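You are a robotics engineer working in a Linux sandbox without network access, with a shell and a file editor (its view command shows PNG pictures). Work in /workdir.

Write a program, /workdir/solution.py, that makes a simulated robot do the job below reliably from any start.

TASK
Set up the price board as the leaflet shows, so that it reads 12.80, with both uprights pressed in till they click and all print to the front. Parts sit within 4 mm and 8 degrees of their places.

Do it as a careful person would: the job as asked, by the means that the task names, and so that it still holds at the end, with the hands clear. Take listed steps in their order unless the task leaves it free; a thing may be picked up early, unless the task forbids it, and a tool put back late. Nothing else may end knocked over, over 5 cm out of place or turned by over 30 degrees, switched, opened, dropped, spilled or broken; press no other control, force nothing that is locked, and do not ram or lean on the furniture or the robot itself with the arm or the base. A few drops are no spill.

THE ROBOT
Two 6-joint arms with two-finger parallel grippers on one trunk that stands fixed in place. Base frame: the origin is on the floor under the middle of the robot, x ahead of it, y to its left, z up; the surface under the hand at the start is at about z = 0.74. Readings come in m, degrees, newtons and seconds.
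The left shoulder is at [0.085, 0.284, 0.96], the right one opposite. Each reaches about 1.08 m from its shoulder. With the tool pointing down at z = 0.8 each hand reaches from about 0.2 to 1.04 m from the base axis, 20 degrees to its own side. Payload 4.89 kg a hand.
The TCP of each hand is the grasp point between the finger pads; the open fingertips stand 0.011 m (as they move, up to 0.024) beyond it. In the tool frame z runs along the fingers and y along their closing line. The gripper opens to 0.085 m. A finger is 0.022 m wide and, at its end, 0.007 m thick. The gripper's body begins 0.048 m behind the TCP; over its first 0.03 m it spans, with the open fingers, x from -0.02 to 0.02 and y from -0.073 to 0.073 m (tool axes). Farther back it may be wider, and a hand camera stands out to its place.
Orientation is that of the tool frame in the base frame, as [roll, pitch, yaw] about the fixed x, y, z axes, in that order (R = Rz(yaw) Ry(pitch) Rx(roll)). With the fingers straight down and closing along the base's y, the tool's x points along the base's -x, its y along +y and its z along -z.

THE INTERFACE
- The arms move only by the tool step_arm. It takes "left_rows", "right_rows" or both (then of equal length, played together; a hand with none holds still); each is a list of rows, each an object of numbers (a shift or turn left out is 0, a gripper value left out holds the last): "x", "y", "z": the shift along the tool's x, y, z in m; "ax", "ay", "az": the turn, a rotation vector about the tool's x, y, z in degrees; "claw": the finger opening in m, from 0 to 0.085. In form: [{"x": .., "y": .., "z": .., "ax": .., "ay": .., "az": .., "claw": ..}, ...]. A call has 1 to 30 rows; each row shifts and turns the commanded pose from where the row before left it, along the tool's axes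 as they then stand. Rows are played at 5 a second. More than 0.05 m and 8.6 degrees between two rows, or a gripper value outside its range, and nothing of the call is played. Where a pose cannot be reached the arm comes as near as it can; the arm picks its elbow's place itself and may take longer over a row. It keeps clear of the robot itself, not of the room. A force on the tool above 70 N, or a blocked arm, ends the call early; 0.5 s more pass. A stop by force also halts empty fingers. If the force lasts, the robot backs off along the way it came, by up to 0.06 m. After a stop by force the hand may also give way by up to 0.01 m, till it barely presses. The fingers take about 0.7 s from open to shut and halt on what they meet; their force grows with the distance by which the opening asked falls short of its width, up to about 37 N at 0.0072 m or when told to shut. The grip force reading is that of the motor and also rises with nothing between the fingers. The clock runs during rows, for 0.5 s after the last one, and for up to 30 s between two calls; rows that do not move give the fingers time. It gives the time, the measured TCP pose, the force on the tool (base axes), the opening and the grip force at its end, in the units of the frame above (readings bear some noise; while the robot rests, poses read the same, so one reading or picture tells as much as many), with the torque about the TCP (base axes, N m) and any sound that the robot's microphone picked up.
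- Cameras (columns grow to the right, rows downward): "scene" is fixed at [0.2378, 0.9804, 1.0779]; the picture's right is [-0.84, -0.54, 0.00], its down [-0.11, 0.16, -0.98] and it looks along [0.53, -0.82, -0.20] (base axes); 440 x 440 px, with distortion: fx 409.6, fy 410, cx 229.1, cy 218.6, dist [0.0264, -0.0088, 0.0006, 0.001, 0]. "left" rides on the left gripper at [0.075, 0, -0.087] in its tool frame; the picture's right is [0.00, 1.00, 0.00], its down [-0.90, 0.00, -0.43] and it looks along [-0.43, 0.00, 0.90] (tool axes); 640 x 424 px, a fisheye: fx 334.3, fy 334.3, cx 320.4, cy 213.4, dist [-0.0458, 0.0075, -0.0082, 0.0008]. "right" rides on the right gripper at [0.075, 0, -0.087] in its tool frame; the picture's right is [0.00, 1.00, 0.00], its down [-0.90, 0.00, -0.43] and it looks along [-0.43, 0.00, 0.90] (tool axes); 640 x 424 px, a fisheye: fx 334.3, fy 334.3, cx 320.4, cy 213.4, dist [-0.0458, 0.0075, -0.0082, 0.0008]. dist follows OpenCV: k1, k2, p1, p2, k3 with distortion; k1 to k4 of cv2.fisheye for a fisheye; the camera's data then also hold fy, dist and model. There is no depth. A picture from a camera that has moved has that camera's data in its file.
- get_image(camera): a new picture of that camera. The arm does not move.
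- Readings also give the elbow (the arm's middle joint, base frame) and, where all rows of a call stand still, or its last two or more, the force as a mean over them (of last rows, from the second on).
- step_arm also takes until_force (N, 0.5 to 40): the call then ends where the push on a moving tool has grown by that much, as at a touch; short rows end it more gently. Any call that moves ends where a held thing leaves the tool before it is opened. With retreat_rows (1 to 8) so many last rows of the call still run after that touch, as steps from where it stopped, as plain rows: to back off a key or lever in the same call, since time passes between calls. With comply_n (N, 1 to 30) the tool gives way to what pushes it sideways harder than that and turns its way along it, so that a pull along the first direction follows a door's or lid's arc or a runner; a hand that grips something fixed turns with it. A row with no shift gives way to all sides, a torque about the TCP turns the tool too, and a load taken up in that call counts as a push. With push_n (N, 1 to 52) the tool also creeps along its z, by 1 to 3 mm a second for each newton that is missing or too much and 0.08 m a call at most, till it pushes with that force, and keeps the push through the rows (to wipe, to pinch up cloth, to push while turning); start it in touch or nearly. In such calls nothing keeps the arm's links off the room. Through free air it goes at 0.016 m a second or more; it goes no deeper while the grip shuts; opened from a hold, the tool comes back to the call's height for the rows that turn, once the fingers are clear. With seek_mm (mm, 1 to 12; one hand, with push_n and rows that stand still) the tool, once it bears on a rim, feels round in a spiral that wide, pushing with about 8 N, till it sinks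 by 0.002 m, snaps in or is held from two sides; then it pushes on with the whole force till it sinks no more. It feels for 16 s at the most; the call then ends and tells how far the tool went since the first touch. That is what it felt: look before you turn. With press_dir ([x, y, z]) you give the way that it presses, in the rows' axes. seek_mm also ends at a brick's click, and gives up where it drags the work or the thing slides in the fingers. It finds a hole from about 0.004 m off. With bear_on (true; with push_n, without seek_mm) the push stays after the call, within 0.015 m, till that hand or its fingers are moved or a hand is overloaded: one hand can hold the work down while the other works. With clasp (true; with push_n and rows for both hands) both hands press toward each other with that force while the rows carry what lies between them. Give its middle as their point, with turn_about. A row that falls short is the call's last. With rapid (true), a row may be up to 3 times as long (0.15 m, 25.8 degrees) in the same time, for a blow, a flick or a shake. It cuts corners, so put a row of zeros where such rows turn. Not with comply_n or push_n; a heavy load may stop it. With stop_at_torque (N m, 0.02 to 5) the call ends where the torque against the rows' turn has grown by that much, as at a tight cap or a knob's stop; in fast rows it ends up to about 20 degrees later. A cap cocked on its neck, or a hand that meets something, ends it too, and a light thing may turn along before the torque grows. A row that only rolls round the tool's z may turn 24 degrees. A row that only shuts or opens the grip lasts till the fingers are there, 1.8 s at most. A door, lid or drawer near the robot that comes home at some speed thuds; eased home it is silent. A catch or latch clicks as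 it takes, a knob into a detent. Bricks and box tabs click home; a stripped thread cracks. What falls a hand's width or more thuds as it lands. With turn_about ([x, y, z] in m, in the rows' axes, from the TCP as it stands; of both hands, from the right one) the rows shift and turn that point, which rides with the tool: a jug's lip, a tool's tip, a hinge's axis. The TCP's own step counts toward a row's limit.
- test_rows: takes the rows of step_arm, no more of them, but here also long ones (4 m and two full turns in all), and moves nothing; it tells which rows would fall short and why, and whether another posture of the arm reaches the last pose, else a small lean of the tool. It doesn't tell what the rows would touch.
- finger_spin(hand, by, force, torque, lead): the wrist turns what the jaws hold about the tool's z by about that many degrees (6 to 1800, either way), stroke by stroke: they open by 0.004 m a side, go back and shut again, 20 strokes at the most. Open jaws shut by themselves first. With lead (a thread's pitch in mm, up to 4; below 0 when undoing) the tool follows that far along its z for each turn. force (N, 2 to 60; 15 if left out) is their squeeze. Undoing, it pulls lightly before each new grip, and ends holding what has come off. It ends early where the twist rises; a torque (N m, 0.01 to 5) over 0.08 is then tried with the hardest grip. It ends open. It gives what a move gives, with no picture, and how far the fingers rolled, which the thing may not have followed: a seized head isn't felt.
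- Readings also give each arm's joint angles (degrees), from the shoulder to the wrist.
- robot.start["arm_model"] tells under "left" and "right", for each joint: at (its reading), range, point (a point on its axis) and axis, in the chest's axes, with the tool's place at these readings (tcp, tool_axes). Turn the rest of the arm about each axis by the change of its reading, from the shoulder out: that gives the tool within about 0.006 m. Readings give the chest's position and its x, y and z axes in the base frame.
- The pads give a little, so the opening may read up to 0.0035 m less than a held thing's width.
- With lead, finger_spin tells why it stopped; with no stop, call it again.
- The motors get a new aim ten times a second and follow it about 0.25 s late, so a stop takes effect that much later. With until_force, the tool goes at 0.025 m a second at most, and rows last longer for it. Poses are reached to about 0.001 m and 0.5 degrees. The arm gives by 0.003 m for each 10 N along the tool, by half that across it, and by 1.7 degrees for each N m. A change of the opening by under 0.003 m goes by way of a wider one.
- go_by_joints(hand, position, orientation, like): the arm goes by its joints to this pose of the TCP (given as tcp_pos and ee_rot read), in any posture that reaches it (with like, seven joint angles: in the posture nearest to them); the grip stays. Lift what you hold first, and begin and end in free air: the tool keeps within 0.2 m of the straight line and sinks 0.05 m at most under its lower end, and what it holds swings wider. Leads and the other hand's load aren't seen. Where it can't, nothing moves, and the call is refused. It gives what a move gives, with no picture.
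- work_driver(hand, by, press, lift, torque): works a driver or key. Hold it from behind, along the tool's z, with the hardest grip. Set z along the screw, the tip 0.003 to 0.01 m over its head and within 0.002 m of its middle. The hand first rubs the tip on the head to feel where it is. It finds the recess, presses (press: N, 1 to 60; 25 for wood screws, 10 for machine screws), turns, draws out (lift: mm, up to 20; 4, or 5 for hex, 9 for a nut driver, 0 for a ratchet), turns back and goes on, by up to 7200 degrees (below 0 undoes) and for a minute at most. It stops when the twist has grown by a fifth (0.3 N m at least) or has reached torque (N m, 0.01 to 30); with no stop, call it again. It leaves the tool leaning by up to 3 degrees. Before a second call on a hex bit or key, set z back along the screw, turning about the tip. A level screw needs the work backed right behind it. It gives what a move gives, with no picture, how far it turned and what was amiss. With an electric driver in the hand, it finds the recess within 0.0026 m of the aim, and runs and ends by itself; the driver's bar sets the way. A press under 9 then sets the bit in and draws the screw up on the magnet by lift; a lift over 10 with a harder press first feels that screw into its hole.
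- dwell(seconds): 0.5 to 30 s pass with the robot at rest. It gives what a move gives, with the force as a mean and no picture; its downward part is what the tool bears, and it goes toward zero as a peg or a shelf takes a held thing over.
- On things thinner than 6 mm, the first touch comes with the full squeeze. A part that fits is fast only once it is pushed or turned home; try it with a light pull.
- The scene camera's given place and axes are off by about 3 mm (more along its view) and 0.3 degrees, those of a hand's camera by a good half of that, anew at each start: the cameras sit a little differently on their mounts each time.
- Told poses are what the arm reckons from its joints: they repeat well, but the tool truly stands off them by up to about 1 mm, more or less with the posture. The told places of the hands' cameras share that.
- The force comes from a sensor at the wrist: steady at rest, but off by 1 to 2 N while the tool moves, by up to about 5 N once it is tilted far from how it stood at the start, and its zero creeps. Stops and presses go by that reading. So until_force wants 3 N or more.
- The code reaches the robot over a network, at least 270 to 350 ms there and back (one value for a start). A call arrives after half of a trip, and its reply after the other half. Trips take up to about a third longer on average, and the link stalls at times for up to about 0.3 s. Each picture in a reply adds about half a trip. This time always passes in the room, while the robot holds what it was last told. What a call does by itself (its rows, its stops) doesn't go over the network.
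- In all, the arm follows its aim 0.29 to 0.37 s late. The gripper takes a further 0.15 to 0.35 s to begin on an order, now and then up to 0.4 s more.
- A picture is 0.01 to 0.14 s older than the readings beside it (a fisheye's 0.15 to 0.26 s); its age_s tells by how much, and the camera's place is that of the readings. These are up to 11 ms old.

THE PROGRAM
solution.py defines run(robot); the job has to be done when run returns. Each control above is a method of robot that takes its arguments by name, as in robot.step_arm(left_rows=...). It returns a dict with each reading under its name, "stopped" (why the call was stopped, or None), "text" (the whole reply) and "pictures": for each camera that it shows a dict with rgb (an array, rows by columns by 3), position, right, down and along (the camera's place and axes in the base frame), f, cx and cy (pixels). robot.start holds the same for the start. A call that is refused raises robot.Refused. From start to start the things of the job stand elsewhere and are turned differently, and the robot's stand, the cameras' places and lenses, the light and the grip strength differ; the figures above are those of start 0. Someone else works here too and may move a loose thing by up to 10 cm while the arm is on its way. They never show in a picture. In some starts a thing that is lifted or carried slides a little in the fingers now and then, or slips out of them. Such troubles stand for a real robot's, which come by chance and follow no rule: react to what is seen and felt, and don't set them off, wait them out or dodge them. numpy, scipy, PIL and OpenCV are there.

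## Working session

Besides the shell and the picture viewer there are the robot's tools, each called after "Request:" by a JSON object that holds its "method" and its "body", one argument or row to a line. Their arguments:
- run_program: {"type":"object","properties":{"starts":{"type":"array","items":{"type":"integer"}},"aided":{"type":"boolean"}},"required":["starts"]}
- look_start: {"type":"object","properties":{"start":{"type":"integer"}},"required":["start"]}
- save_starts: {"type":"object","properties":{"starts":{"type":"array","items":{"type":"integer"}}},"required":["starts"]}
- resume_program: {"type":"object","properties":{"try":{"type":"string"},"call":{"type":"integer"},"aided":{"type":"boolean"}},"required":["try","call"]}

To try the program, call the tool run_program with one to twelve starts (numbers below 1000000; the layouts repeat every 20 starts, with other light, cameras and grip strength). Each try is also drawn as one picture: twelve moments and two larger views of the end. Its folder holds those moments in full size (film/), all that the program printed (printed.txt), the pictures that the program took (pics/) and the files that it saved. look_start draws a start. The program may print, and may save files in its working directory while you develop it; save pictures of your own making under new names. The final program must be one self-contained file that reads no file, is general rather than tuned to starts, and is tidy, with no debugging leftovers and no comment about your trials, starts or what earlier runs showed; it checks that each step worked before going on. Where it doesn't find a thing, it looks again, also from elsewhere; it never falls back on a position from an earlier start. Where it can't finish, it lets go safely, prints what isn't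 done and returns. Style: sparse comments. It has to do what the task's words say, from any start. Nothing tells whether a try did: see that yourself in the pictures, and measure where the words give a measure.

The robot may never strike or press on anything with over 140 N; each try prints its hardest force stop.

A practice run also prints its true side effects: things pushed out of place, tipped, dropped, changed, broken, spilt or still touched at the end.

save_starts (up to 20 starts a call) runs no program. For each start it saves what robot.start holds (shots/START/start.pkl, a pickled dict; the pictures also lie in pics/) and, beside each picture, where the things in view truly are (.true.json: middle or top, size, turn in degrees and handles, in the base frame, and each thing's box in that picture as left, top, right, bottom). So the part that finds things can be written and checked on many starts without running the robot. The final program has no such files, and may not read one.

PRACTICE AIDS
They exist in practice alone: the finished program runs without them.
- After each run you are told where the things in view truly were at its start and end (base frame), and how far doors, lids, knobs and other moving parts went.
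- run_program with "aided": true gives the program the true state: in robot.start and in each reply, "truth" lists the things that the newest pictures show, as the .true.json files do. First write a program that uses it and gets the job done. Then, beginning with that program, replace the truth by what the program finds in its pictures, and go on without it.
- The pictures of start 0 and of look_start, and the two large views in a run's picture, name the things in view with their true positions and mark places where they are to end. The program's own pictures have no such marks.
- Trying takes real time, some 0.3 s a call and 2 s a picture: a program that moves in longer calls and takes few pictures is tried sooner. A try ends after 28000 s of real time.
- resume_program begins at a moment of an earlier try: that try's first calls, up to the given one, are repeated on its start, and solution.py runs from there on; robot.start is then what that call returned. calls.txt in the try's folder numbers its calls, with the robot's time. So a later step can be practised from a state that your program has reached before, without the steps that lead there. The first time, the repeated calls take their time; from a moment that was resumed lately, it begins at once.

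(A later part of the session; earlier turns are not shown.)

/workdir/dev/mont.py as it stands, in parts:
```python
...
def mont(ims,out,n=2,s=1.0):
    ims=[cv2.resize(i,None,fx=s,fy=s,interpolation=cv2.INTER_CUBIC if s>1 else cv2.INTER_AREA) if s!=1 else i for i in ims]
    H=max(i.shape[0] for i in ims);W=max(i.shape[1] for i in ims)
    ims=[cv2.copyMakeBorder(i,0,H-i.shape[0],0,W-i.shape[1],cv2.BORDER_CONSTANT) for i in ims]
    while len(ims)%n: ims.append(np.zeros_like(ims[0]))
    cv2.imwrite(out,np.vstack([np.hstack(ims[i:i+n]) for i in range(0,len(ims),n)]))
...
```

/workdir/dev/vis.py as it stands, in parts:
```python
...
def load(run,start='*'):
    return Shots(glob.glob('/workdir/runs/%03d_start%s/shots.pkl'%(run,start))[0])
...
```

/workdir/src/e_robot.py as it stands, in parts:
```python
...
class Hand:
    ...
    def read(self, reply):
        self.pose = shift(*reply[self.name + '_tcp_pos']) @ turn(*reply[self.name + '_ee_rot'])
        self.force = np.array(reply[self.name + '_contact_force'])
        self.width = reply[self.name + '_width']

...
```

View /workdir/v/a.png

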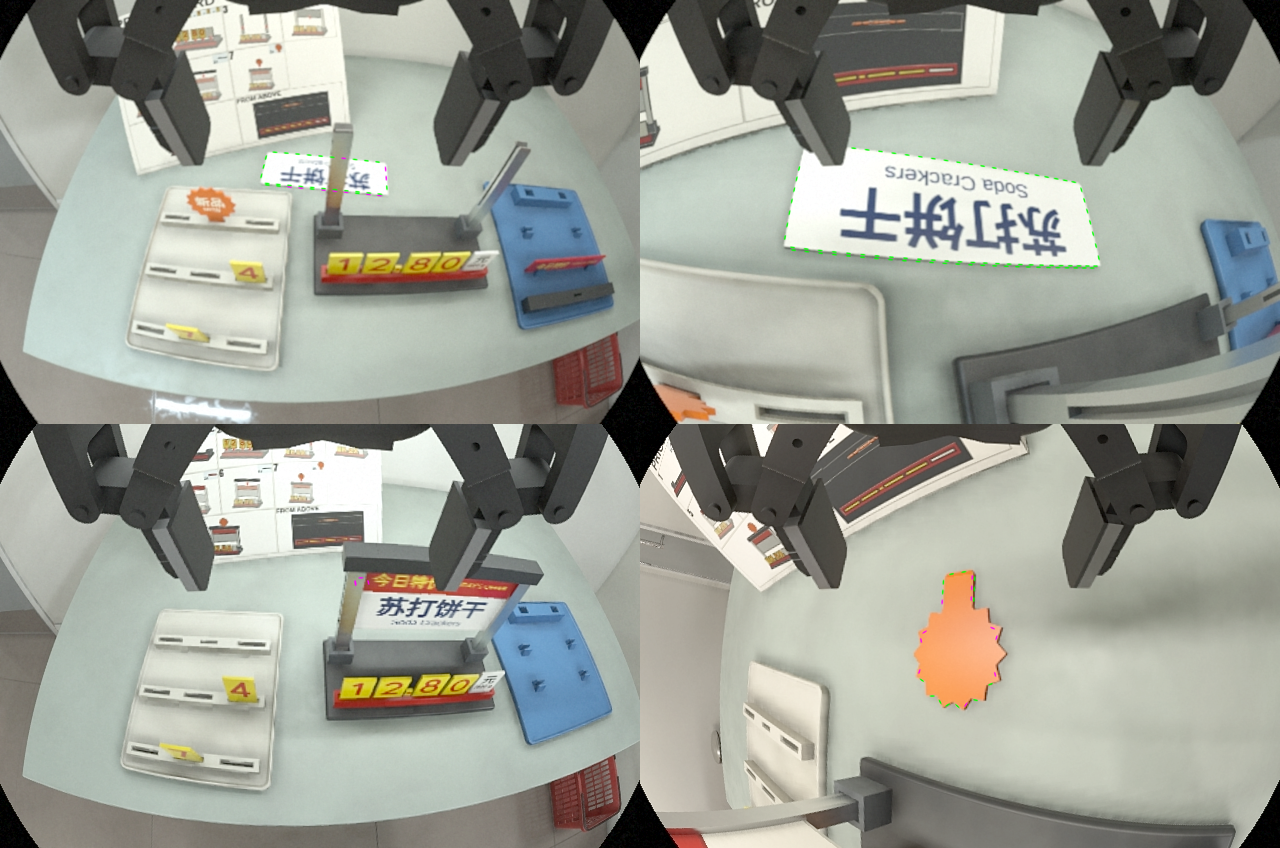

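```bash
cd /workdir; export OMP_NUM_THREADS=1 OPENBLAS_NUM_THREADS=1; cat shots/*/pics/000_*.true.json | grep -o '"name": "[^"]*"' | sort | uniq -c; sed -n 1,122p src/b_shapes.py; cat > /tmp/q.py <<'E'
exec(open('/workdir/dev/vis.py').read())
V=load(37,205)
ims=[cv2.resize(V[i].rgb[:,:,::-1].astype(np.uint8),None,fx=1.4,fy=1.4,interpolation=cv2.INTER_CUBIC) for i in (2,4)]
mont(ims,'/workdir/v/a.png',2,1)
E
python /tmp/q.py
```

```text
    300 "name": "figure eight tile"
    300 "name": "figure four tile"
    300 "name": "figure one tile"
    297 "name": "figure rack"
    300 "name": "figure seven tile"
    300 "name": "figure two tile"
    300 "name": "figure zero tile"
    270 "name": "frame rack"
    600 "name": "grooved upright"
    300 "name": "name panel"
    300 "name": "offer panel"
    300 "name": "price board base"
      3 "name": "price board leaflet"
    300 "name": "star flash"
    300 "name": "top rail"
    300 "name": "unit tile"


# ---------------------------------------------------------------- shapes (mm; x to the right, y to the back, z up)

REDDER, YELLOWER, BLUER, ORANGER = (0.9, -0.6, -0.3), (0.45, 0.35, -0.8), (-0.8, 0.0, 0.8), (0.8, -0.2, -0.6)
DARKER, LIGHTER, ANY = (-0.33,) * 3, (0.33,) * 3, (0, 0, 0)
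FAR = 0.06


class Shape:
    """Boxes that hide things, and edges to fit. An edge's tint is how its inner side differs from the outer;
    on an edge between two faces it holds only where one of them is turned away."""

    def __init__(self):
        self.boxes = np.zeros((0, 2, 3))
        self.edges = np.zeros((0, 2, 3))
        self.faces = np.zeros((0, 2, 3))
        self.inward = np.zeros((0, 3))
        self.tints = np.zeros((0, 3))

    def edge(self, a, b, inward=(0, 0, 0), tint=ANY, faces=((0, 0, 0),) * 2):
        self.edges = np.r_[self.edges, [np.array([a, b]) * MM]]
        self.faces = np.r_[self.faces, [faces]]
        self.inward = np.r_[self.inward, [inward]]
        self.tints = np.r_[self.tints, [tint]]
        return self

    def rect(self, xs, ys, z, tint=ANY):
        for x, side in zip(sorted(xs), (1, -1)):
            self.edge((x, ys[0], z), (x, ys[1], z), (side, 0, 0), tint)
        for y, side in zip(sorted(ys), (1, -1)):
            self.edge((xs[0], y, z), (xs[1], y, z), (0, side, 0), tint)
        return self

    def solid(self, xs, ys, zs):
        self.boxes = np.r_[self.boxes, [np.sort(np.array([xs, ys, zs]), axis=1).T * MM]]
        return self

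    def box(self, xs, ys, zs, tint=ANY, foot=True, top=True):
        ends = np.sort(np.array([xs, ys, zs], float), axis=1)
        for axis, i, j in itertools.product(range(3), (0, 1), (0, 1)):
            u, v = (axis + 1) % 3, (axis + 2) % 3
            points = np.zeros((2, 3))
            points[:, axis], points[:, u], points[:, v] = ends[axis], ends[u, i], ends[v, j]
            faces = np.eye(3)[[u, v]] * [[2 * i - 1], [2 * j - 1]]
            if (foot or faces[:, 2].min() >= 0) and (top or faces[:, 2].max() <= 0):
                self.edge(*points, -faces.sum(0), tint, faces)
        return self.solid(xs, ys, zs)

    def add(self, other, offset):
        self.boxes = np.r_[self.boxes, other.boxes + np.multiply(offset, MM)]
        self.edges = np.r_[self.edges, other.edges + np.multiply(offset, MM)]
        for name in ('faces', 'inward', 'tints'):
            setattr(self, name, np.r_[getattr(self, name), getattr(other, name)])
        return self

    def distance(self, points):
        """Each point's distance from the nearest box, below 0 inside."""
        over = np.maximum(self.boxes[:, 0] - points[..., None, :], points[..., None, :] - self.boxes[:, 1])
        return (np.linalg.norm(np.maximum(over, 0), axis=-1) + np.minimum(over.max(-1), 0)).min(-1)

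    def nearest(self, points):
        """The least distance of any of the points, FAR at most."""
        points = points[np.all((points > self.bounds[0] - FAR) & (points < self.bounds[1] + FAR), axis=1)]
        return self.distance(points).min(initial=FAR)

    def skin(self):
        """Points all over the boxes, closer together on the small ones."""
        found = [np.unique(self.edges.reshape(-1, 3), axis=0)]
        for low, high in self.boxes:
            spacing = np.clip(np.median(high - low) / 4, 0.006, 0.02)
            points = np.array(lattice(*[np.linspace(a, b, 2 + int((b - a) / spacing)) for a, b in zip(low, high)]))
            found.append(points[((points == low) | (points == high)).any(1)])
        return np.vstack(found)

    def bounds(self):
        points = np.vstack([self.boxes.reshape(-1, 3), self.edges.reshape(-1, 3)])
        return np.array([points.min(0), points.max(0)])

    @property
    def middle(self):
        return self.bounds.mean(0)

    @property
    def size(self):
        return self.bounds[1] - self.bounds[0]

    def patches(self, size):
        """Middles, outward normals and areas of patches that cover the boxes."""
        found = []
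        for box, axis, side in itertools.product(self.boxes, range(3), (0, 1)):
            counts = np.where(np.arange(3) == axis, 1, np.ceil((box[1] - box[0]) / size)).astype(int)
            steps = (box[1] - box[0]) / counts
            middles = box[0] + (np.array(list(np.ndindex(*counts))) + 0.5) * steps
            middles[:, axis] = box[side, axis]
            found += [(*m, *np.eye(3)[axis] * (2 * side - 1), steps.prod() / steps[axis]) for m in middles]
        found = np.array(found)
        return found[:, :3], found[:, 3:6], found[:, 6]

    def hides(self, eye, points):
        if not len(self.boxes) or not len(points):
            return np.zeros(len(points), bool)
        way = points - eye
        way[np.abs(way) < 1e-9] = 1e-9
        t = (self.boxes + np.array([[0.02], [-0.02]]) * MM - eye) / way[:, None, None, :]
        enter, leave = t.min(2).max(2), t.max(2).min(2)
        return ((enter < leave) & (enter < 1) & (enter > 0)).any(1)


def gap(A, a, B, b):
    """The distance between the shapes a and b at the poses A and B, FAR at most."""
    T = inv(B) @ A
    if np.linalg.norm(apply(T, a.middle) - b.middle) > (np.linalg.norm(a.size) + np.linalg.norm(b.size)) / 2 + FAR:
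        return FAR
    least = b.nearest(apply(T, a.skin))
    return least if least == FAR else min(least, a.nearest(apply(inv(T), b.skin)))


def span(middle, size):
    return middle - size / 2, middle + size / 2
```

View /workdir/v/a.png

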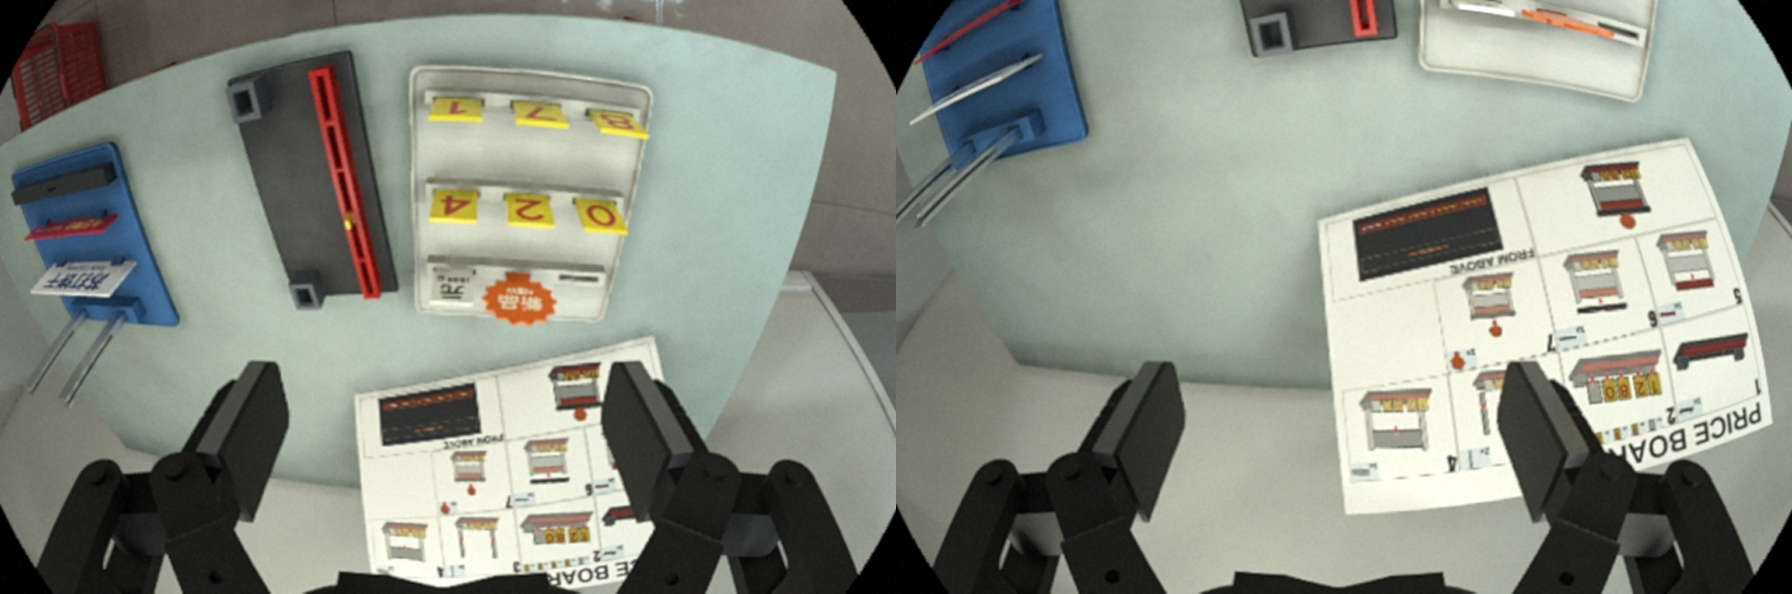

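```bash
cd /workdir && wc -l src/*.py && ls dev && cat mk.sh && cat src/b_shapes.py
```

```text
    85 src/a_geom.py
   283 src/b_shapes.py
   191 src/c_vision.py
   107 src/d_search.py
   282 src/d_wide.py
   196 src/e_robot.py
   301 src/f_table.py
   158 src/g_base.py
   130 src/h_find.py
   368 src/i_hold.py
   381 src/j_fit.py
    39 src/k_run.py
  2521 total
cal.py
crop.py
dbg.py
drop.py
e1.py
e10.py
e11.py
e12.py
e13.py
e14.py
e15.py
e16.py
e2.py
e3.py
e4.py
e5.py
e6.py
e7.py
e8.py
e9.py
ed.py
fake.py
far.py
fi.py
fk.py
geo.py
lib0.py
light.py
lk.py
lk2.py
m1.py
m2.py
mc.py
mont.py
pd.py
ps.py
res.py
rg.py
rk.py
rl.py
sk.py
t.py
t1.py
t2.py
top.py
up.py
updata.py
upeval.py
vis.py
why.py
#!/bin/sh
cd /workdir; cat src/*.py dev/dbg.py dev/$1.py > solution.py


# ---------------------------------------------------------------- shapes (mm; x to the right, y to the back, z up)

REDDER, YELLOWER, BLUER, ORANGER = (0.9, -0.6, -0.3), (0.45, 0.35, -0.8), (-0.8, 0.0, 0.8), (0.8, -0.2, -0.6)
DARKER, LIGHTER, ANY = (-0.33,) * 3, (0.33,) * 3, (0, 0, 0)
FAR = 0.06


class Shape:
    """Boxes that hide things, and edges to fit. An edge's tint is how its inner side differs from the outer;
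    on an edge between two faces it holds only where one of them is turned away."""

    def __init__(self):
        self.boxes = np.zeros((0, 2, 3))
        self.edges = np.zeros((0, 2, 3))
        self.faces = np.zeros((0, 2, 3))
        self.inward = np.zeros((0, 3))
        self.tints = np.zeros((0, 3))

    def edge(self, a, b, inward=(0, 0, 0), tint=ANY, faces=((0, 0, 0),) * 2):
        self.edges = np.r_[self.edges, [np.array([a, b]) * MM]]
        self.faces = np.r_[self.faces, [faces]]
        self.inward = np.r_[self.inward, [inward]]
        self.tints = np.r_[self.tints, [tint]]
        return self

    def rect(self, xs, ys, z, tint=ANY):
        for x, side in zip(sorted(xs), (1, -1)):
            self.edge((x, ys[0], z), (x, ys[1], z), (side, 0, 0), tint)
        for y, side in zip(sorted(ys), (1, -1)):
            self.edge((xs[0], y, z), (xs[1], y, z), (0, side, 0), tint)
        return self

    def solid(self, xs, ys, zs):
        self.boxes = np.r_[self.boxes, [np.sort(np.array([xs, ys, zs]), axis=1).T * MM]]
        return self

    def box(self, xs, ys, zs, tint=ANY, foot=True, top=True):
        ends = np.sort(np.array([xs, ys, zs], float), axis=1)
        for axis, i, j in itertools.product(range(3), (0, 1), (0, 1)):
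            u, v = (axis + 1) % 3, (axis + 2) % 3
            points = np.zeros((2, 3))
            points[:, axis], points[:, u], points[:, v] = ends[axis], ends[u, i], ends[v, j]
            faces = np.eye(3)[[u, v]] * [[2 * i - 1], [2 * j - 1]]
            if (foot or faces[:, 2].min() >= 0) and (top or faces[:, 2].max() <= 0):
                self.edge(*points, -faces.sum(0), tint, faces)
        return self.solid(xs, ys, zs)

    def add(self, other, offset):
        self.boxes = np.r_[self.boxes, other.boxes + np.multiply(offset, MM)]
        self.edges = np.r_[self.edges, other.edges + np.multiply(offset, MM)]
        for name in ('faces', 'inward', 'tints'):
            setattr(self, name, np.r_[getattr(self, name), getattr(other, name)])
        return self

    def distance(self, points):
        """Each point's distance from the nearest box, below 0 inside."""
        over = np.maximum(self.boxes[:, 0] - points[..., None, :], points[..., None, :] - self.boxes[:, 1])
        return (np.linalg.norm(np.maximum(over, 0), axis=-1) + np.minimum(over.max(-1), 0)).min(-1)

    def nearest(self, points):
        """The least distance of any of the points, FAR at most."""
        points = points[np.all((points > self.bounds[0] - FAR) & (points < self.bounds[1] + FAR), axis=1)]
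        return self.distance(points).min(initial=FAR)

    def skin(self):
        """Points all over the boxes, closer together on the small ones."""
        found = [np.unique(self.edges.reshape(-1, 3), axis=0)]
        for low, high in self.boxes:
            spacing = np.clip(np.median(high - low) / 4, 0.006, 0.02)
            points = np.array(lattice(*[np.linspace(a, b, 2 + int((b - a) / spacing)) for a, b in zip(low, high)]))
            found.append(points[((points == low) | (points == high)).any(1)])
        return np.vstack(found)

    def bounds(self):
        points = np.vstack([self.boxes.reshape(-1, 3), self.edges.reshape(-1, 3)])
        return np.array([points.min(0), points.max(0)])

    @property
    def middle(self):
        return self.bounds.mean(0)

    @property
    def size(self):
        return self.bounds[1] - self.bounds[0]

    def patches(self, size):
        """Middles, outward normals and areas of patches that cover the boxes."""
        found = []
        for box, axis, side in itertools.product(self.boxes, range(3), (0, 1)):
            counts = np.where(np.arange(3) == axis, 1, np.ceil((box[1] - box[0]) / size)).astype(int)
            steps = (box[1] - box[0]) / counts
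            middles = box[0] + (np.array(list(np.ndindex(*counts))) + 0.5) * steps
            middles[:, axis] = box[side, axis]
            found += [(*m, *np.eye(3)[axis] * (2 * side - 1), steps.prod() / steps[axis]) for m in middles]
        found = np.array(found)
        return found[:, :3], found[:, 3:6], found[:, 6]

    def hides(self, eye, points):
        if not len(self.boxes) or not len(points):
            return np.zeros(len(points), bool)
        way = points - eye
        way[np.abs(way) < 1e-9] = 1e-9
        t = (self.boxes + np.array([[0.02], [-0.02]]) * MM - eye) / way[:, None, None, :]
        enter, leave = t.min(2).max(2), t.max(2).min(2)
        return ((enter < leave) & (enter < 1) & (enter > 0)).any(1)


def gap(A, a, B, b):
    """The distance between the shapes a and b at the poses A and B, FAR at most."""
    T = inv(B) @ A
    if np.linalg.norm(apply(T, a.middle) - b.middle) > (np.linalg.norm(a.size) + np.linalg.norm(b.size)) / 2 + FAR:
        return FAR
    least = b.nearest(apply(T, a.skin))
    return least if least == FAR else min(least, a.nearest(apply(inv(T), b.skin)))


def span(middle, size):
    return middle - size / 2, middle + size / 2


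def tip_depth(width):
    """How far the fingertips stand beyond the TCP."""
    return np.sqrt(0.057 ** 2 - (width / 2 - 0.006) ** 2) - 0.0327


def sag(tool, pose, shape):
    """How far a held part could slide down and still be in the fingers."""
    return np.clip(apply(pose, shape.skin)[:, 2].max() - apply(tool, (0, 0, 0.024))[2], 0, 0.11)


@functools.lru_cache(None)
def gripper_shape(width):
    half, tip = width / MM / 2, tip_depth(width) / MM
    s = Shape().solid((-39, 39), (-44, 44), (-250, -92)).solid((-22, 22), (-74, 74), (-100, -47))
    s.solid((38, 95), (-20, 20), (-125, -81)).solid((-56, -30), (-17, 17), (-122, -81))
    for side in (-1, 1):
        s.solid((-11.5, 11.5), (side * half, side * (half + 9)), (tip - 22, tip + 0.5))
        s.solid((-11.5, 11.5), (side * half, side * (half + 15)), (tip - 45, tip - 12))
        s.solid((-20, 20), (side * (half * 0.6 + 1), side * (half + 36)), (-50, tip - 36))
    return s


def open_fingers_shape():
    s = Shape()
    for k in (-1, 1):
        s.edge((10.6, k * 44.45, -26.6), (10.6, k * 44.45, 10.1), (0, k, 0), LIGHTER)
        s.edge((10.6, k * 49.7, -26.6), (10.6, k * 49.7, -2), (0, -k, 0), LIGHTER)
        s.edge((10.6, k * 44.45, -26.6), (10.6, k * 49.7, -26.6), (0, 0, 1), LIGHTER)
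        s.edge((10.6, k * 42.6, 10.1), (10.6, k * 49.7, 10.1), (0, 0, -1), DARKER)
        s.edge((10.6, k * 42.6, 10.1), (-10.6, k * 42.6, 10.1), (0, 0, -1), DARKER)
        s.edge((-10.6, k * 42.6, 10.1), (-10.6, k * 42.6, -26.6), (0, k, 0), DARKER)
    return s


PLATE_TOP, STRIP_Y, STRIP_TOP = 14, -40, 34
SLOTS = (-98.2, -52.1, 4.1, 50.2, 98.2)
SOCKET_X, SOCKET_Y, SOCKET_TOP, GROOVE_FOOT = 112.2, 35.4, 42, 68
RACK_PLACES = [(x, y) for y in (-110.3, -20.3, 69.7) for x in (-66, 0, 66)]


def base_shape():
    s = Shape().solid(span(0, 266), span(0, 126), (0, PLATE_TOP - 0.5)).rect(span(0, 270), span(0, 129.8), 11.5, DARKER)
    s.box(span(0, 250.5), span(STRIP_Y, 18.2), (PLATE_TOP, STRIP_TOP), REDDER)
    s.box(span(-24, 9.1), span(STRIP_Y, 4.1), (STRIP_TOP, 48), YELLOWER, foot=False)
    for x in SLOTS:
        s.rect(span(x, 43.6), span(STRIP_Y, 7), STRIP_TOP, DARKER)
    for x in (-SOCKET_X, SOCKET_X):
        s.box(span(x, 36), span(SOCKET_Y, 30), (PLATE_TOP, SOCKET_TOP), foot=False)
        s.rect(span(x, 24.6), span(SOCKET_Y, 18.3), SOCKET_TOP, DARKER)
    return s


def plate_shape(width, height, tint):
    return Shape().box(span(0, width), span(0, 4), (0, height), tint)


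def upright_shape():
    s = Shape().box(span(0, 20), span(0, 14), (2, 198), top=False)
    for k in (-1, 1):
        s.edge((-8.7, 6.7 * k, 199), (8.7, 6.7 * k, 199), faces=((0, k, 0), (0, 0, 1)))
        for y in (-2.3, 2.3):
            s.edge((10 * k, y, GROOVE_FOOT), (10 * k, y, 188), (0, -y, 0), DARKER, ((k, 0, 0), (-k, 0, 0)))
    return s


def rail_shape():
    return Shape().box(span(0, 256), span(0, 24), (0, 22)).rect(span(0, 28.6), span(0, 6.5), 22, DARKER)


def star_shape():
    s = Shape().box(span(0, 24), span(0, 3), (0, 24), ORANGER, top=False)
    s.solid(span(0, 48), span(0, 3), (30, 82)).solid(span(0, 69), span(0, 3), span(56, 4))
    rim = [np.array([r * np.cos(k * np.pi / 14), 0, r * np.sin(k * np.pi / 14)])
           for k, r in zip(range(-4, 19), itertools.cycle((35.5, 30)))]
    for a, b in zip(rim, rim[1:]):
        inward = np.cross((0, -1, 0), b - a)
        s.edge(a + (0, 0, 56), b + (0, 0, 56), inward / np.linalg.norm(inward), ORANGER)
    return s


def figure_rack_shape():
    s = Shape().rect(span(0, 220), span(0, 280), 8).solid(span(0, 216), span(0, 276), (0, 6))
    for x, y in RACK_PLACES[1::3]:
        s.box(span(x, 188), span(y, 17), (8, 24), foot=False)
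    return s


def frame_rack_shape():
    s = Shape().rect(span(0, 280), span(0, 290), 8, BLUER).solid(span(0, 276), span(0, 286), (0, 7))
    s.box(span(0, 160), span(107, 32), (8, 34), foot=False)
    for x, y in itertools.product((-70, 70), (-45, 30)):
        s.solid(span(x, 22), span(y, 16), (8, 22))
    return s


def rim_shape(width, depth):
    s = Shape()
    for k in (-1, 1):
        s.solid(span(k * (width / 2 - 2), 3), span(0, depth - 1), (0, 11))
        s.solid(span(0, width - 1), span(k * (depth / 2 - 2), 3), (0, 11))
    return s


def leaflet_zone():
    """Where the leaflet may stand, from the figure rack."""
    s = Shape()
    for step in range(4):
        s.solid(span(0, 460), (200 + 35 * step, 450), (80 * step, 80 * step + 70))
    return s


def arc(x, z, radius_x, radius_z, first=0, last=360):
    return [(x + radius_x * np.cos(a), z + radius_z * np.sin(a)) for a in np.linspace(first, last, 24) * DEG]


STROKES = {'0': [arc(0, 42, 11, 17.5)],
           '1': [[(-7, 52), (3, 59), (3, 25)]],
           '2': [arc(0, 50, 10, 9.5, 165, -30) + [(-10, 26), (11, 26)]],
           '4': [[(6, 25), (6, 59), (-11, 35), (13, 35)]],
           '7': [[(-11, 58), (11, 58), (-3, 25)]],
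           '8': [arc(0, 51, 9.5, 8.5), arc(0, 34.5, 11, 10)]}

BASE, FIGURE_RACK, FRAME_RACK, LEAFLET_ZONE = base_shape(), figure_rack_shape(), frame_rack_shape(), leaflet_zone()
TILE, UNIT = plate_shape(40, 66, YELLOWER), plate_shape(40, 66, ANY)
NAME_PANEL, OFFER_PANEL = plate_shape(214, 74, ANY), plate_shape(214, 40, REDDER)
UPRIGHT, RAIL, STAR = upright_shape(), rail_shape(), star_shape()
FIGURE_RIM, FRAME_RIM = rim_shape(220, 280), rim_shape(280, 290)


@dataclasses.dataclass
class Mark:
    """Print or a recess that tells which way a part is turned: points on a face, and their log colours.
    A shiny groove has no colours of its own; it shows as a streak."""
    points: np.ndarray
    normal: np.ndarray
    shades: np.ndarray = None


def face_points(middle, size):
    return np.array(lattice(*[np.linspace(*span(m, s), 1 + int(s / 1.2)) for m, s in zip(middle, size)])) * MM


def recess(middle, size, patch_middle, patch_size, normal):
    """A dark hollow, looked for in a patch that lies well inside the face."""
    points = face_points(patch_middle, patch_size)
    inside = np.all(np.abs(points / MM - middle) <= np.divide(size, 2) + 0.01, axis=1)
    return Mark(points, normal, np.outer(inside, [-0.3] * 3))


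MARKS = {UPRIGHT: [Mark(face_points((10 * k, 0, 162), (0, 8.5, 48)), np.array((k, 0, 0))) for k in (-1, 1)],
         RAIL: [recess((0, 0, 22), (28.6, 6.5, 0), (0, 0, 22), (42, 14, 0), UP)]
         + [recess((SOCKET_X * k, 0, 0), (22, 16, 0), (104 * k, 0, 0), (30, 10, 0), -UP) for k in (-1, 1)]}


def turnings(shape):
    """The ways in which a part may be turned with the same outline."""
    ways = {UPRIGHT: [turn(), turn(x=180)], RAIL: [turn(x=a) for a in (0, 90, 180, 270)], STAR: [turn(), turn(z=180)]}
    return [shift(*shape.middle) @ way @ shift(*-shape.middle)
            for way in ways.get(shape, [turn(), turn(x=180), turn(y=180), turn(z=180)])]
```

```bash
cd /workdir && cat src/a_geom.py src/c_vision.py src/d_search.py
```

```text
"""Sets up the price board: tiles 1 2 8 0 and unit, two uprights, two panels, top rail, star."""
import contextlib
import copy
import dataclasses
import functools
import itertools

import cv2
import numpy as np
from scipy.ndimage import gaussian_filter1d
from scipy.optimize import linear_sum_assignment
from scipy.spatial.distance import cdist
from scipy.spatial.transform import Rotation

MM = 0.001
DEG = np.pi / 180
UP = np.array([0.0, 0.0, 1.0])


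# ---------------------------------------------------------------- poses (4 x 4 matrices)

def shift(x=0.0, y=0.0, z=0.0):
    T = np.eye(4)
    T[:3, 3] = x, y, z
    return T


def at(x=0.0, y=0.0, z=0.0):
    return shift(x * MM, y * MM, z * MM)


def turn(x=0.0, y=0.0, z=0.0):
    T = np.eye(4)
    T[:3, :3] = Rotation.from_euler('xyz', [x, y, z], degrees=True).as_matrix()
    return T


def twist(v):
    T = shift(*v[:3])
    T[:3, :3] = Rotation.from_rotvec(v[3:]).as_matrix()
    return T


def untwist(T):
    return np.r_[T[:3, 3], Rotation.from_matrix(T[:3, :3]).as_rotvec()]


def inv(T):
    return np.linalg.inv(T)


def apply(T, points):
    return np.asarray(points, float) @ T[:3, :3].T + T[:3, 3]


def dot(a, b):
    return (a * b).sum(-1)


def yaw_of(T):
    return np.arctan2(T[1, 0], T[0, 0]) / DEG


def wrap(angle, period=360.0):
    return (angle + period / 2) % period - period / 2


def planar(x, y, yaw, z):
    return shift(x, y, z) @ turn(z=yaw)


def flat(T):
    return np.array([T[0, 3], T[1, 3], yaw_of(T)])


def apart(A, B):
    d = untwist(inv(A) @ B)
    return np.linalg.norm(d[:3]), np.linalg.norm(d[3:]) / DEG


def lattice(*axes):
    return list(itertools.product(*axes))


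DOWN = turn(y=180)


# ---------------------------------------------------------------- pictures and edge fitting

class View:
    """A picture with its camera. `screens` are (pose, shape) pairs that hide what lies behind them."""

    def __init__(self, picture, pose=None, screens=()):
        self.rgb = picture['rgb'].astype(np.float32)
        self.focal = np.array([picture['f'], picture.get('fy', picture['f'])])
        self.centre = np.array([picture['cx'], picture['cy']])
        self.dist = np.asarray(picture.get('dist', np.zeros(5)), float)
        self.fisheye = picture.get('model') == 'fisheye'
        self.pose = camera_pose(picture) if pose is None else pose
        self.screens = list(screens)

    def project(self, points, pose=None):
        q = apply(inv(self.pose if pose is None else pose), points)
        r = np.hypot(q[..., 0], q[..., 1]) + 1e-12
        angle = np.arctan2(r, q[..., 2])
        k = self.dist
        if self.fisheye:
            a = np.minimum(angle, 1.3) ** 2
            rho = angle * (1 + a * (k[0] + a * (k[1] + a * (k[2] + a * k[3]))))
        else:
            t = np.tan(np.minimum(angle, 1.0))
            rho = t * (1 + t * t * (k[0] + t * t * k[1]))
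        return self.centre + self.focal * q[..., :2] * (rho / r)[..., None]

    def inside(self, uv, margin=4):
        h, w = self.rgb.shape[:2]
        ok = (uv[..., 0] > margin) & (uv[..., 0] < w - margin) & (uv[..., 1] > margin) & (uv[..., 1] < h - margin)
        return ok & (np.linalg.norm((uv - self.centre) / self.focal, axis=-1) < 0.94)

    def rays(self, uv):
        """Unit directions (base frame) of these pixels."""
        angles = np.linspace(0, 1.25 if self.fisheye else 0.95, 400)
        radii = self.project(np.c_[np.sin(angles), 0 * angles, np.cos(angles)], np.eye(4))[:, 0] - self.centre[0]
        d = (uv - self.centre) / self.focal
        r = np.linalg.norm(d, axis=-1, keepdims=True) + 1e-9
        angle = np.interp(r, radii / self.focal[0], angles)
        return np.concatenate([d / r * np.sin(angle), np.cos(angle)], -1) @ self.pose[:3, :3].T

    def sample(self, uv, image=None):
        image = self.rgb if image is None else image
        flat = uv.reshape(-1, 2).astype(np.float32)
        grid = np.pad(flat, ((0, -len(flat) % 512), (0, 0))).reshape(-1, 512, 2)
        out = cv2.remap(image, grid, None, cv2.INTER_CUBIC, borderMode=cv2.BORDER_REPLICATE)
        return out.reshape((-1,) + image.shape[2:])[:len(flat)].reshape(uv.shape[:-1] + image.shape[2:])

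    def clear(self, points, others=()):
        """Which points are in the picture with nothing known in front of them."""
        ok = self.inside(self.project(points))
        for pose, shape in self.screens + list(others):
            ok[ok] = ~shape.hides(apply(inv(pose), self.pose[:3, 3]), apply(inv(pose), points[ok]))
        return ok


def camera_pose(picture):
    T = shift(*picture['position'])
    T[:3, :3] = Rotation.from_matrix(np.array([picture[k] for k in ('right', 'down', 'along')]).T).as_matrix()
    return T


class Body:
    """A shape at a pose, free by `play` (mm and degrees, along and about the axes of `pivot`)."""

    def __init__(self, shape, pose, play=(0,) * 6, pivot=np.eye(4), reach=8):
        self.shape, self.pose, self.pivot, self.reach = shape, pose, pivot, reach
        self.play = np.array(play, float) * np.repeat([MM, DEG], 3)
        self.match = 0.0
        self.seen = 0

    def moved(self, v):
        return self.pose @ self.pivot @ twist(v) @ inv(self.pivot)


class Trace:
    """Short pieces of a body's edges in one view, with the picture's contrast across each piece."""
    STEP = 0.5

    def __init__(self, view, body, others, reach):
        self.view, self.body = view, body
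        shape = body.shape
        ends = apply(body.pose, shape.edges)
        pixels = np.linalg.norm(np.diff(view.project(ends), axis=1)[:, 0], axis=1)
        count = np.where(pixels > 6, np.clip(np.round(pixels / 12), 1, 30), 0).astype(int)
        self.edge = np.repeat(np.arange(len(ends)), count)
        index = np.arange(len(self.edge)) - np.repeat(np.cumsum(count) - count, count)
        trim = np.minimum(2.0 / np.maximum(pixels, 1), 0.3)[self.edge, None]
        along = trim + (1 - 2 * trim) * (index[:, None] + np.linspace(0.1, 0.9, 5)) / count[self.edge, None]
        a, b = shape.edges[self.edge, 0, None], shape.edges[self.edge, 1, None]
        local = a + (b - a) * along[..., None]
        world = apply(body.pose, local)
        ok = view.clear(world[:, ::2].reshape(-1, 3), others).reshape(-1, 3).all(1)
        self.edge, self.local = self.edge[ok], local[ok, 2]
        self.size = len(self.edge)
        if not self.size:
            return
        uv = view.project(world[ok])
        tangent = uv[:, -1] - uv[:, 0]
        self.normal = tangent[:, ::-1] * [-1, 1] / np.linalg.norm(tangent, axis=1, keepdims=True)
        self.uv = uv[:, 2]
        self.offsets = np.arange(-reach - 3, reach + 3.01, self.STEP)
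        across = self.offsets[:, None] * self.normal[:, None, None, :]
        profile = view.sample(uv[:, :, None, :] + across).mean(1)
        slope = gaussian_filter1d(profile, 0.7 / self.STEP, axis=1, order=1, mode='nearest') / self.STEP
        level = 25 + gaussian_filter1d(profile.mean(2), 12 / self.STEP, axis=1, mode='nearest')
        to_eye = apply(inv(body.pose), view.pose[:3, 3]) - self.local
        crease = (np.einsum('mfc,mc->mf', shape.faces[self.edge], to_eye) > 0).all(1)
        tint = shape.tints[self.edge] * ~crease[:, None]
        inward = view.project(apply(body.pose, self.local + 0.3 * MM * shape.inward[self.edge])) - self.uv
        signed = np.einsum('mtc,mc->mt', slope, tint) * np.sign((inward * self.normal).sum(1))[:, None]
        grey = slope.mean(2, keepdims=True)
        plain = np.linalg.norm(grey + 1.5 * (slope - grey), axis=2) / np.sqrt(3)
        self.contrast = np.where(tint.any(1)[:, None], np.maximum(signed, 0), plain) / level
        self.worth = self.contrast / (self.contrast + 0.04)
        self.expected = np.zeros(self.size)

    def score(self, moves):
        """Mean worth of the pieces for each row of pixel moves along their normals."""
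        i = np.clip(np.round((moves - self.offsets[0]) / self.STEP).astype(int), 0, len(self.offsets) - 1)
        return self.worth[np.arange(self.size), i].mean(-1)

    def align(self, reach, swing):
        """Best slide and turn of the whole outline in the picture."""
        steps = np.arange(-reach, reach + 0.01, 1.0)
        arm = self.uv - self.uv.mean(0)
        spin = arm[:, 0] * self.normal[:, 1] - arm[:, 1] * self.normal[:, 0]
        spin /= max(np.abs(spin).max(), 1.0)
        grid = np.array(list(itertools.product(steps, steps, np.arange(-swing, swing + 0.01, 1.0))))
        moves = grid @ np.c_[self.normal, spin].T
        self.expected = moves[np.argmax(self.score(moves) - 0.03 * (grid ** 2).sum(1) / max(reach, 1) ** 2)]

    def peaks(self, width):
        """The edge nearest to where each piece is expected, and its weight."""
        c = self.contrast
        top = np.zeros_like(c, bool)
        top[:, 1:-1] = (c[:, 1:-1] > c[:, :-2]) & (c[:, 1:-1] >= c[:, 2:])
        merit = top * self.worth * np.exp(-0.5 * ((self.offsets - self.expected[:, None]) / width) ** 2)
        i = np.clip(merit.argmax(1), 1, len(self.offsets) - 2)
        m = np.arange(self.size)
        left, mid, right = c[m, i - 1], c[m, i], c[m, i + 1]
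        fine = np.clip(0.5 * (right - left) / np.maximum(2 * mid - left - right, 1e-9), -0.5, 0.5)
        weight = np.where((merit[m, i] > 0.03) & (mid > 0.012), self.worth[m, i], 0.0)
        return self.offsets[i] + fine * self.STEP, weight


def fit(views, bodies, camera_play=(0.0, 0.0), rounds=2):
    """Moves bodies and cameras, each within its play, till the bodies' edges lie on those in the pictures."""
    items = list(bodies) + list(views)
    play = np.concatenate([b.play for b in bodies] + [np.repeat(np.multiply(camera_play, [MM, DEG]), 3)] * len(views))
    prior = np.diag(np.ones(len(play)))
    total = np.zeros(len(play))
    for lap in range(rounds):
        solids = [(b.pose, b.shape) for b in bodies]
        traces = [Trace(v, b, solids, 2 * b.reach if lap == 0 else 3)
                  for v in views for b in bodies if len(b.shape.edges)]
        traces = [t for t in traces if t.size >= 3]
        if not traces:
            break
        blocks = []
        for t in traces:
            if lap == 0:
                t.align(t.body.reach, t.body.reach // 2 if t.body.play[3:].max() > 0.5 * DEG else 0)
            J = np.zeros((t.size, len(play)))
            world = apply(t.body.pose, t.local)
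            for k, e in enumerate(np.eye(6) * 1e-5):
                J[:, 6 * items.index(t.body) + k] = \
                    ((t.view.project(apply(t.body.moved(e), t.local)) - t.uv) * t.normal).sum(1)
                J[:, 6 * items.index(t.view) + k] = \
                    ((t.view.project(world, t.view.pose @ twist(e)) - t.uv) * t.normal).sum(1)
            blocks.append(J * play / 1e-5)
        J = np.vstack(blocks)
        for width in (2.0, 1.5, 1.0, 0.8) if lap == 0 else (1.2, 0.9, 0.7):
            found, weight = map(np.concatenate, zip(*[t.peaks(width) for t in traces]))
            miss = found - np.concatenate([t.expected for t in traces])
            for _ in range(3):
                w = weight / (1 + (miss / (0.6 * width)) ** 2) / 0.7 ** 2
                normal = J.T @ (J * w[:, None]) + prior
                x = np.linalg.solve(normal, J.T @ (w * found) - total)
                miss = found - J @ x
            for t, block in zip(traces, blocks):
                t.expected = block @ x
        total += x
        good = np.split((np.abs(miss) < 1.0) & (weight > 0.3), np.cumsum([t.size for t in traces])[:-1])
        for b in bodies:
            own = np.concatenate([g for t, g in zip(traces, good) if t.body is b] + [np.zeros(0, bool)])
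            b.seen, b.match = int(own.sum()), own.sum() / max(len(own), 1)
        for item, v in zip(items, (x * play).reshape(-1, 6)):
            item.pose = item.moved(v) if isinstance(item, Body) else item.pose @ twist(v)


# ---------------------------------------------------------------- finding things by their colours

CELL = 0.004
TABLE_AREA = (0.32, 1.32), (-0.8, 0.8)


def ramp(value, zero, one):
    return np.clip((value - zero) / (one - zero), 0, 1)


def colour_maps(view, table):
    """For each colour a map from -1 (absent) to 1, measured against the table's colour; 0 behind the hands."""
    if hasattr(view, 'maps'):
        return view.maps
    h, w = view.rgb.shape[:2]
    coarse = np.stack(np.meshgrid(np.arange(1.5, w, 4), np.arange(1.5, h, 4)), -1)
    rays = view.rays(coarse).reshape(-1, 3)
    spots = view.pose[:3, 3] + rays * np.clip((table - view.pose[2, 3]) / np.minimum(rays[:, 2:], -1e-3), 0, 2)
    free = view.clear(spots).reshape(coarse.shape[:2])
    log = np.log(cv2.GaussianBlur(view.rgb, (0, 0), 0.7) + 8)
    ground = log[2::4, 2::4][free & ((spots[:, 0] > 0.5) & (spots[:, 0] < 1.15)).reshape(free.shape)]
    if len(ground) < 100:
        ground = log[2::4, 2::4].reshape(-1, 3)
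    casts = np.ptp(ground - np.median(ground - ground.mean(1, keepdims=True), axis=0), axis=1)
    ground = ground[casts <= max(np.percentile(casts, 30), 0.2)]
    ground = ground[ground[:, 1] >= np.percentile(ground[:, 1], 90) - 0.35]
    r, g, b = np.moveaxis(log - np.median(ground, axis=0), -1, 0)
    light = (r + g + b) / 3
    grey = ramp(np.maximum(np.abs(r - g), np.abs(r - b)), 0.42, 0.28)
    maps = dict(red=ramp(r - g, 0.5, 0.75) * ramp(g - b, 0.45, 0.3),
                orange=ramp(r - g, 0.4, 0.6) * ramp(g - b, 0.3, 0.45),
                yellow=ramp(g - b, 0.18, 0.42) * ramp(r - g, 0.55, 0.4),
                blue=ramp(b - r, 0.25, 0.45),
                dark=ramp(light, -0.4, -0.65) * grey,
                pale=ramp(light, -0.6, -0.4) * grey)
    free = cv2.erode(cv2.resize(free.astype(np.uint8), (w, h), interpolation=cv2.INTER_NEAREST), np.ones((7, 7)))
    view.maps = {name: ((2 * m - 1) * free).astype(np.float32) for name, m in maps.items()}
    view.free = free.astype(np.float32)
    return view.maps


def colour_at(views, table, colour, points):
    """The colour map's mean over the views at these points; 0 where none of them sees."""
    total, count = np.zeros(points.shape[:-1], np.float32), np.zeros(points.shape[:-1], np.float32)
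    for view in views:
        layer = colour_maps(view, table)[colour]
        uv = view.project(points)
        u, v = np.moveaxis(np.clip(np.round(uv), 0, np.array(layer.shape[::-1]) - 1).astype(int), -1, 0)
        seen = view.inside(uv)
        total += layer[v, u] * seen
        count += view.free[v, u] * seen
    return total / np.maximum(count, 1)


def search(views, table, pattern, yaws, near=None, radius=0.15, count=1):
    """The best (score, pose) pairs for a pattern: a list of (colour, weight, height, points), in mm."""
    area = TABLE_AREA if near is None else [span(c, 2 * radius + 0.4) for c in near[:2]]
    xs, ys = (np.arange(*limits, CELL) for limits in area)
    grid = np.stack(np.meshgrid(xs, ys, [table], indexing='ij'), -1)[:, :, 0]
    layers = {key: np.pad(colour_at(views, table, key[0], grid + UP * key[1] * MM), 60)
              for key in {(colour, height) for colour, _, height, _ in pattern}}
    scores = np.zeros((len(yaws), len(xs), len(ys)), np.float32)
    for score, yaw in zip(scores, yaws):
        for colour, weight, height, points in pattern:
            cells = np.round(np.array(points) * MM @ turn(z=yaw)[:2, :2].T / CELL).astype(int) + 60
            part = sum(layers[colour, height][i:i + len(xs), j:j + len(ys)] for i, j in cells)
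            score += part * (weight / len(points))
    scores /= sum(abs(part[1]) for part in pattern)
    if near is not None:
        scores[:, np.linalg.norm(grid[..., :2] - near[:2], axis=-1) > radius] = -1
    found = []
    for _ in range(count):
        k, i, j = np.unravel_index(scores.argmax(), scores.shape)
        k0, i0, j0 = max(k - 3, 0), max(i - 6, 0), max(j - 6, 0)
        peak = np.maximum(scores[k0:k + 4, i0:i + 7, j0:j + 7] - scores[k, i, j] + 0.03, 0)
        dk, di, dj = np.tensordot(np.indices(peak.shape), peak, 3) / peak.sum()
        yaw = yaws[k0] + dk * (yaws[1] - yaws[0])
        found.append((float(scores[k, i, j]), planar(xs[i0] + di * CELL, ys[j0] + dj * CELL, yaw, table)))
        scores[:, max(i - 15, 0):i + 16, max(j - 15, 0):j + 16] = -1
    return found


def frame_points(half_x, half_y):
    t = np.linspace(-0.95, 0.95, 9)
    return lattice(t * half_x, (-half_y, half_y)) + lattice((-half_x, half_x), t * half_y)


BASE_PATTERN = [('red', 3, 30, lattice(np.linspace(-120, 120, 15), (-45, -35))),
                ('red', -1, 30, lattice(np.linspace(-110, 110, 7), (-70, -12))),
                ('red', -0.5, 30, lattice((-138, 138), (-44, -36))),
                ('dark', 2, 12, lattice(np.linspace(-126, 126, 9), (0, 30, 57))),
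                ('dark', -1, 12, frame_points(147, 77))]
FRAME_RACK_PATTERN = [('blue', 2, 8, frame_points(134, 139)), ('blue', -2, 8, frame_points(148, 153)),
                      ('blue', 1, 8, lattice(np.linspace(-100, 100, 5), (-75, -15, 70)))]
RAIL_PATTERN = [('dark', 3, 24, lattice(np.linspace(-122, 122, 15), (-7, 7))),
                ('dark', -2, 24, lattice(np.linspace(-120, 120, 9), (-34, 34))),
                ('dark', -0.6, 24, lattice((-144, 144), (-4, 4)))]


def figure_rack_pattern(places):
    """The star, and figure tiles at these places."""
    share = len(places) / 6
    return [('yellow', share, z, [(x + dx, y) for x, y in places for dx in (-16, 16)]) for z in (30, 45, 60, 73)] \
        + [('yellow', -share / 2, 73, [(x + dx, y + 16) for x, y in places for dx in (-12, 12)]),
           ('orange', 0.7, 45, lattice((-12, 12), (70,))), ('orange', 0.3, 90, lattice((-8, 8), (70,)))]
```

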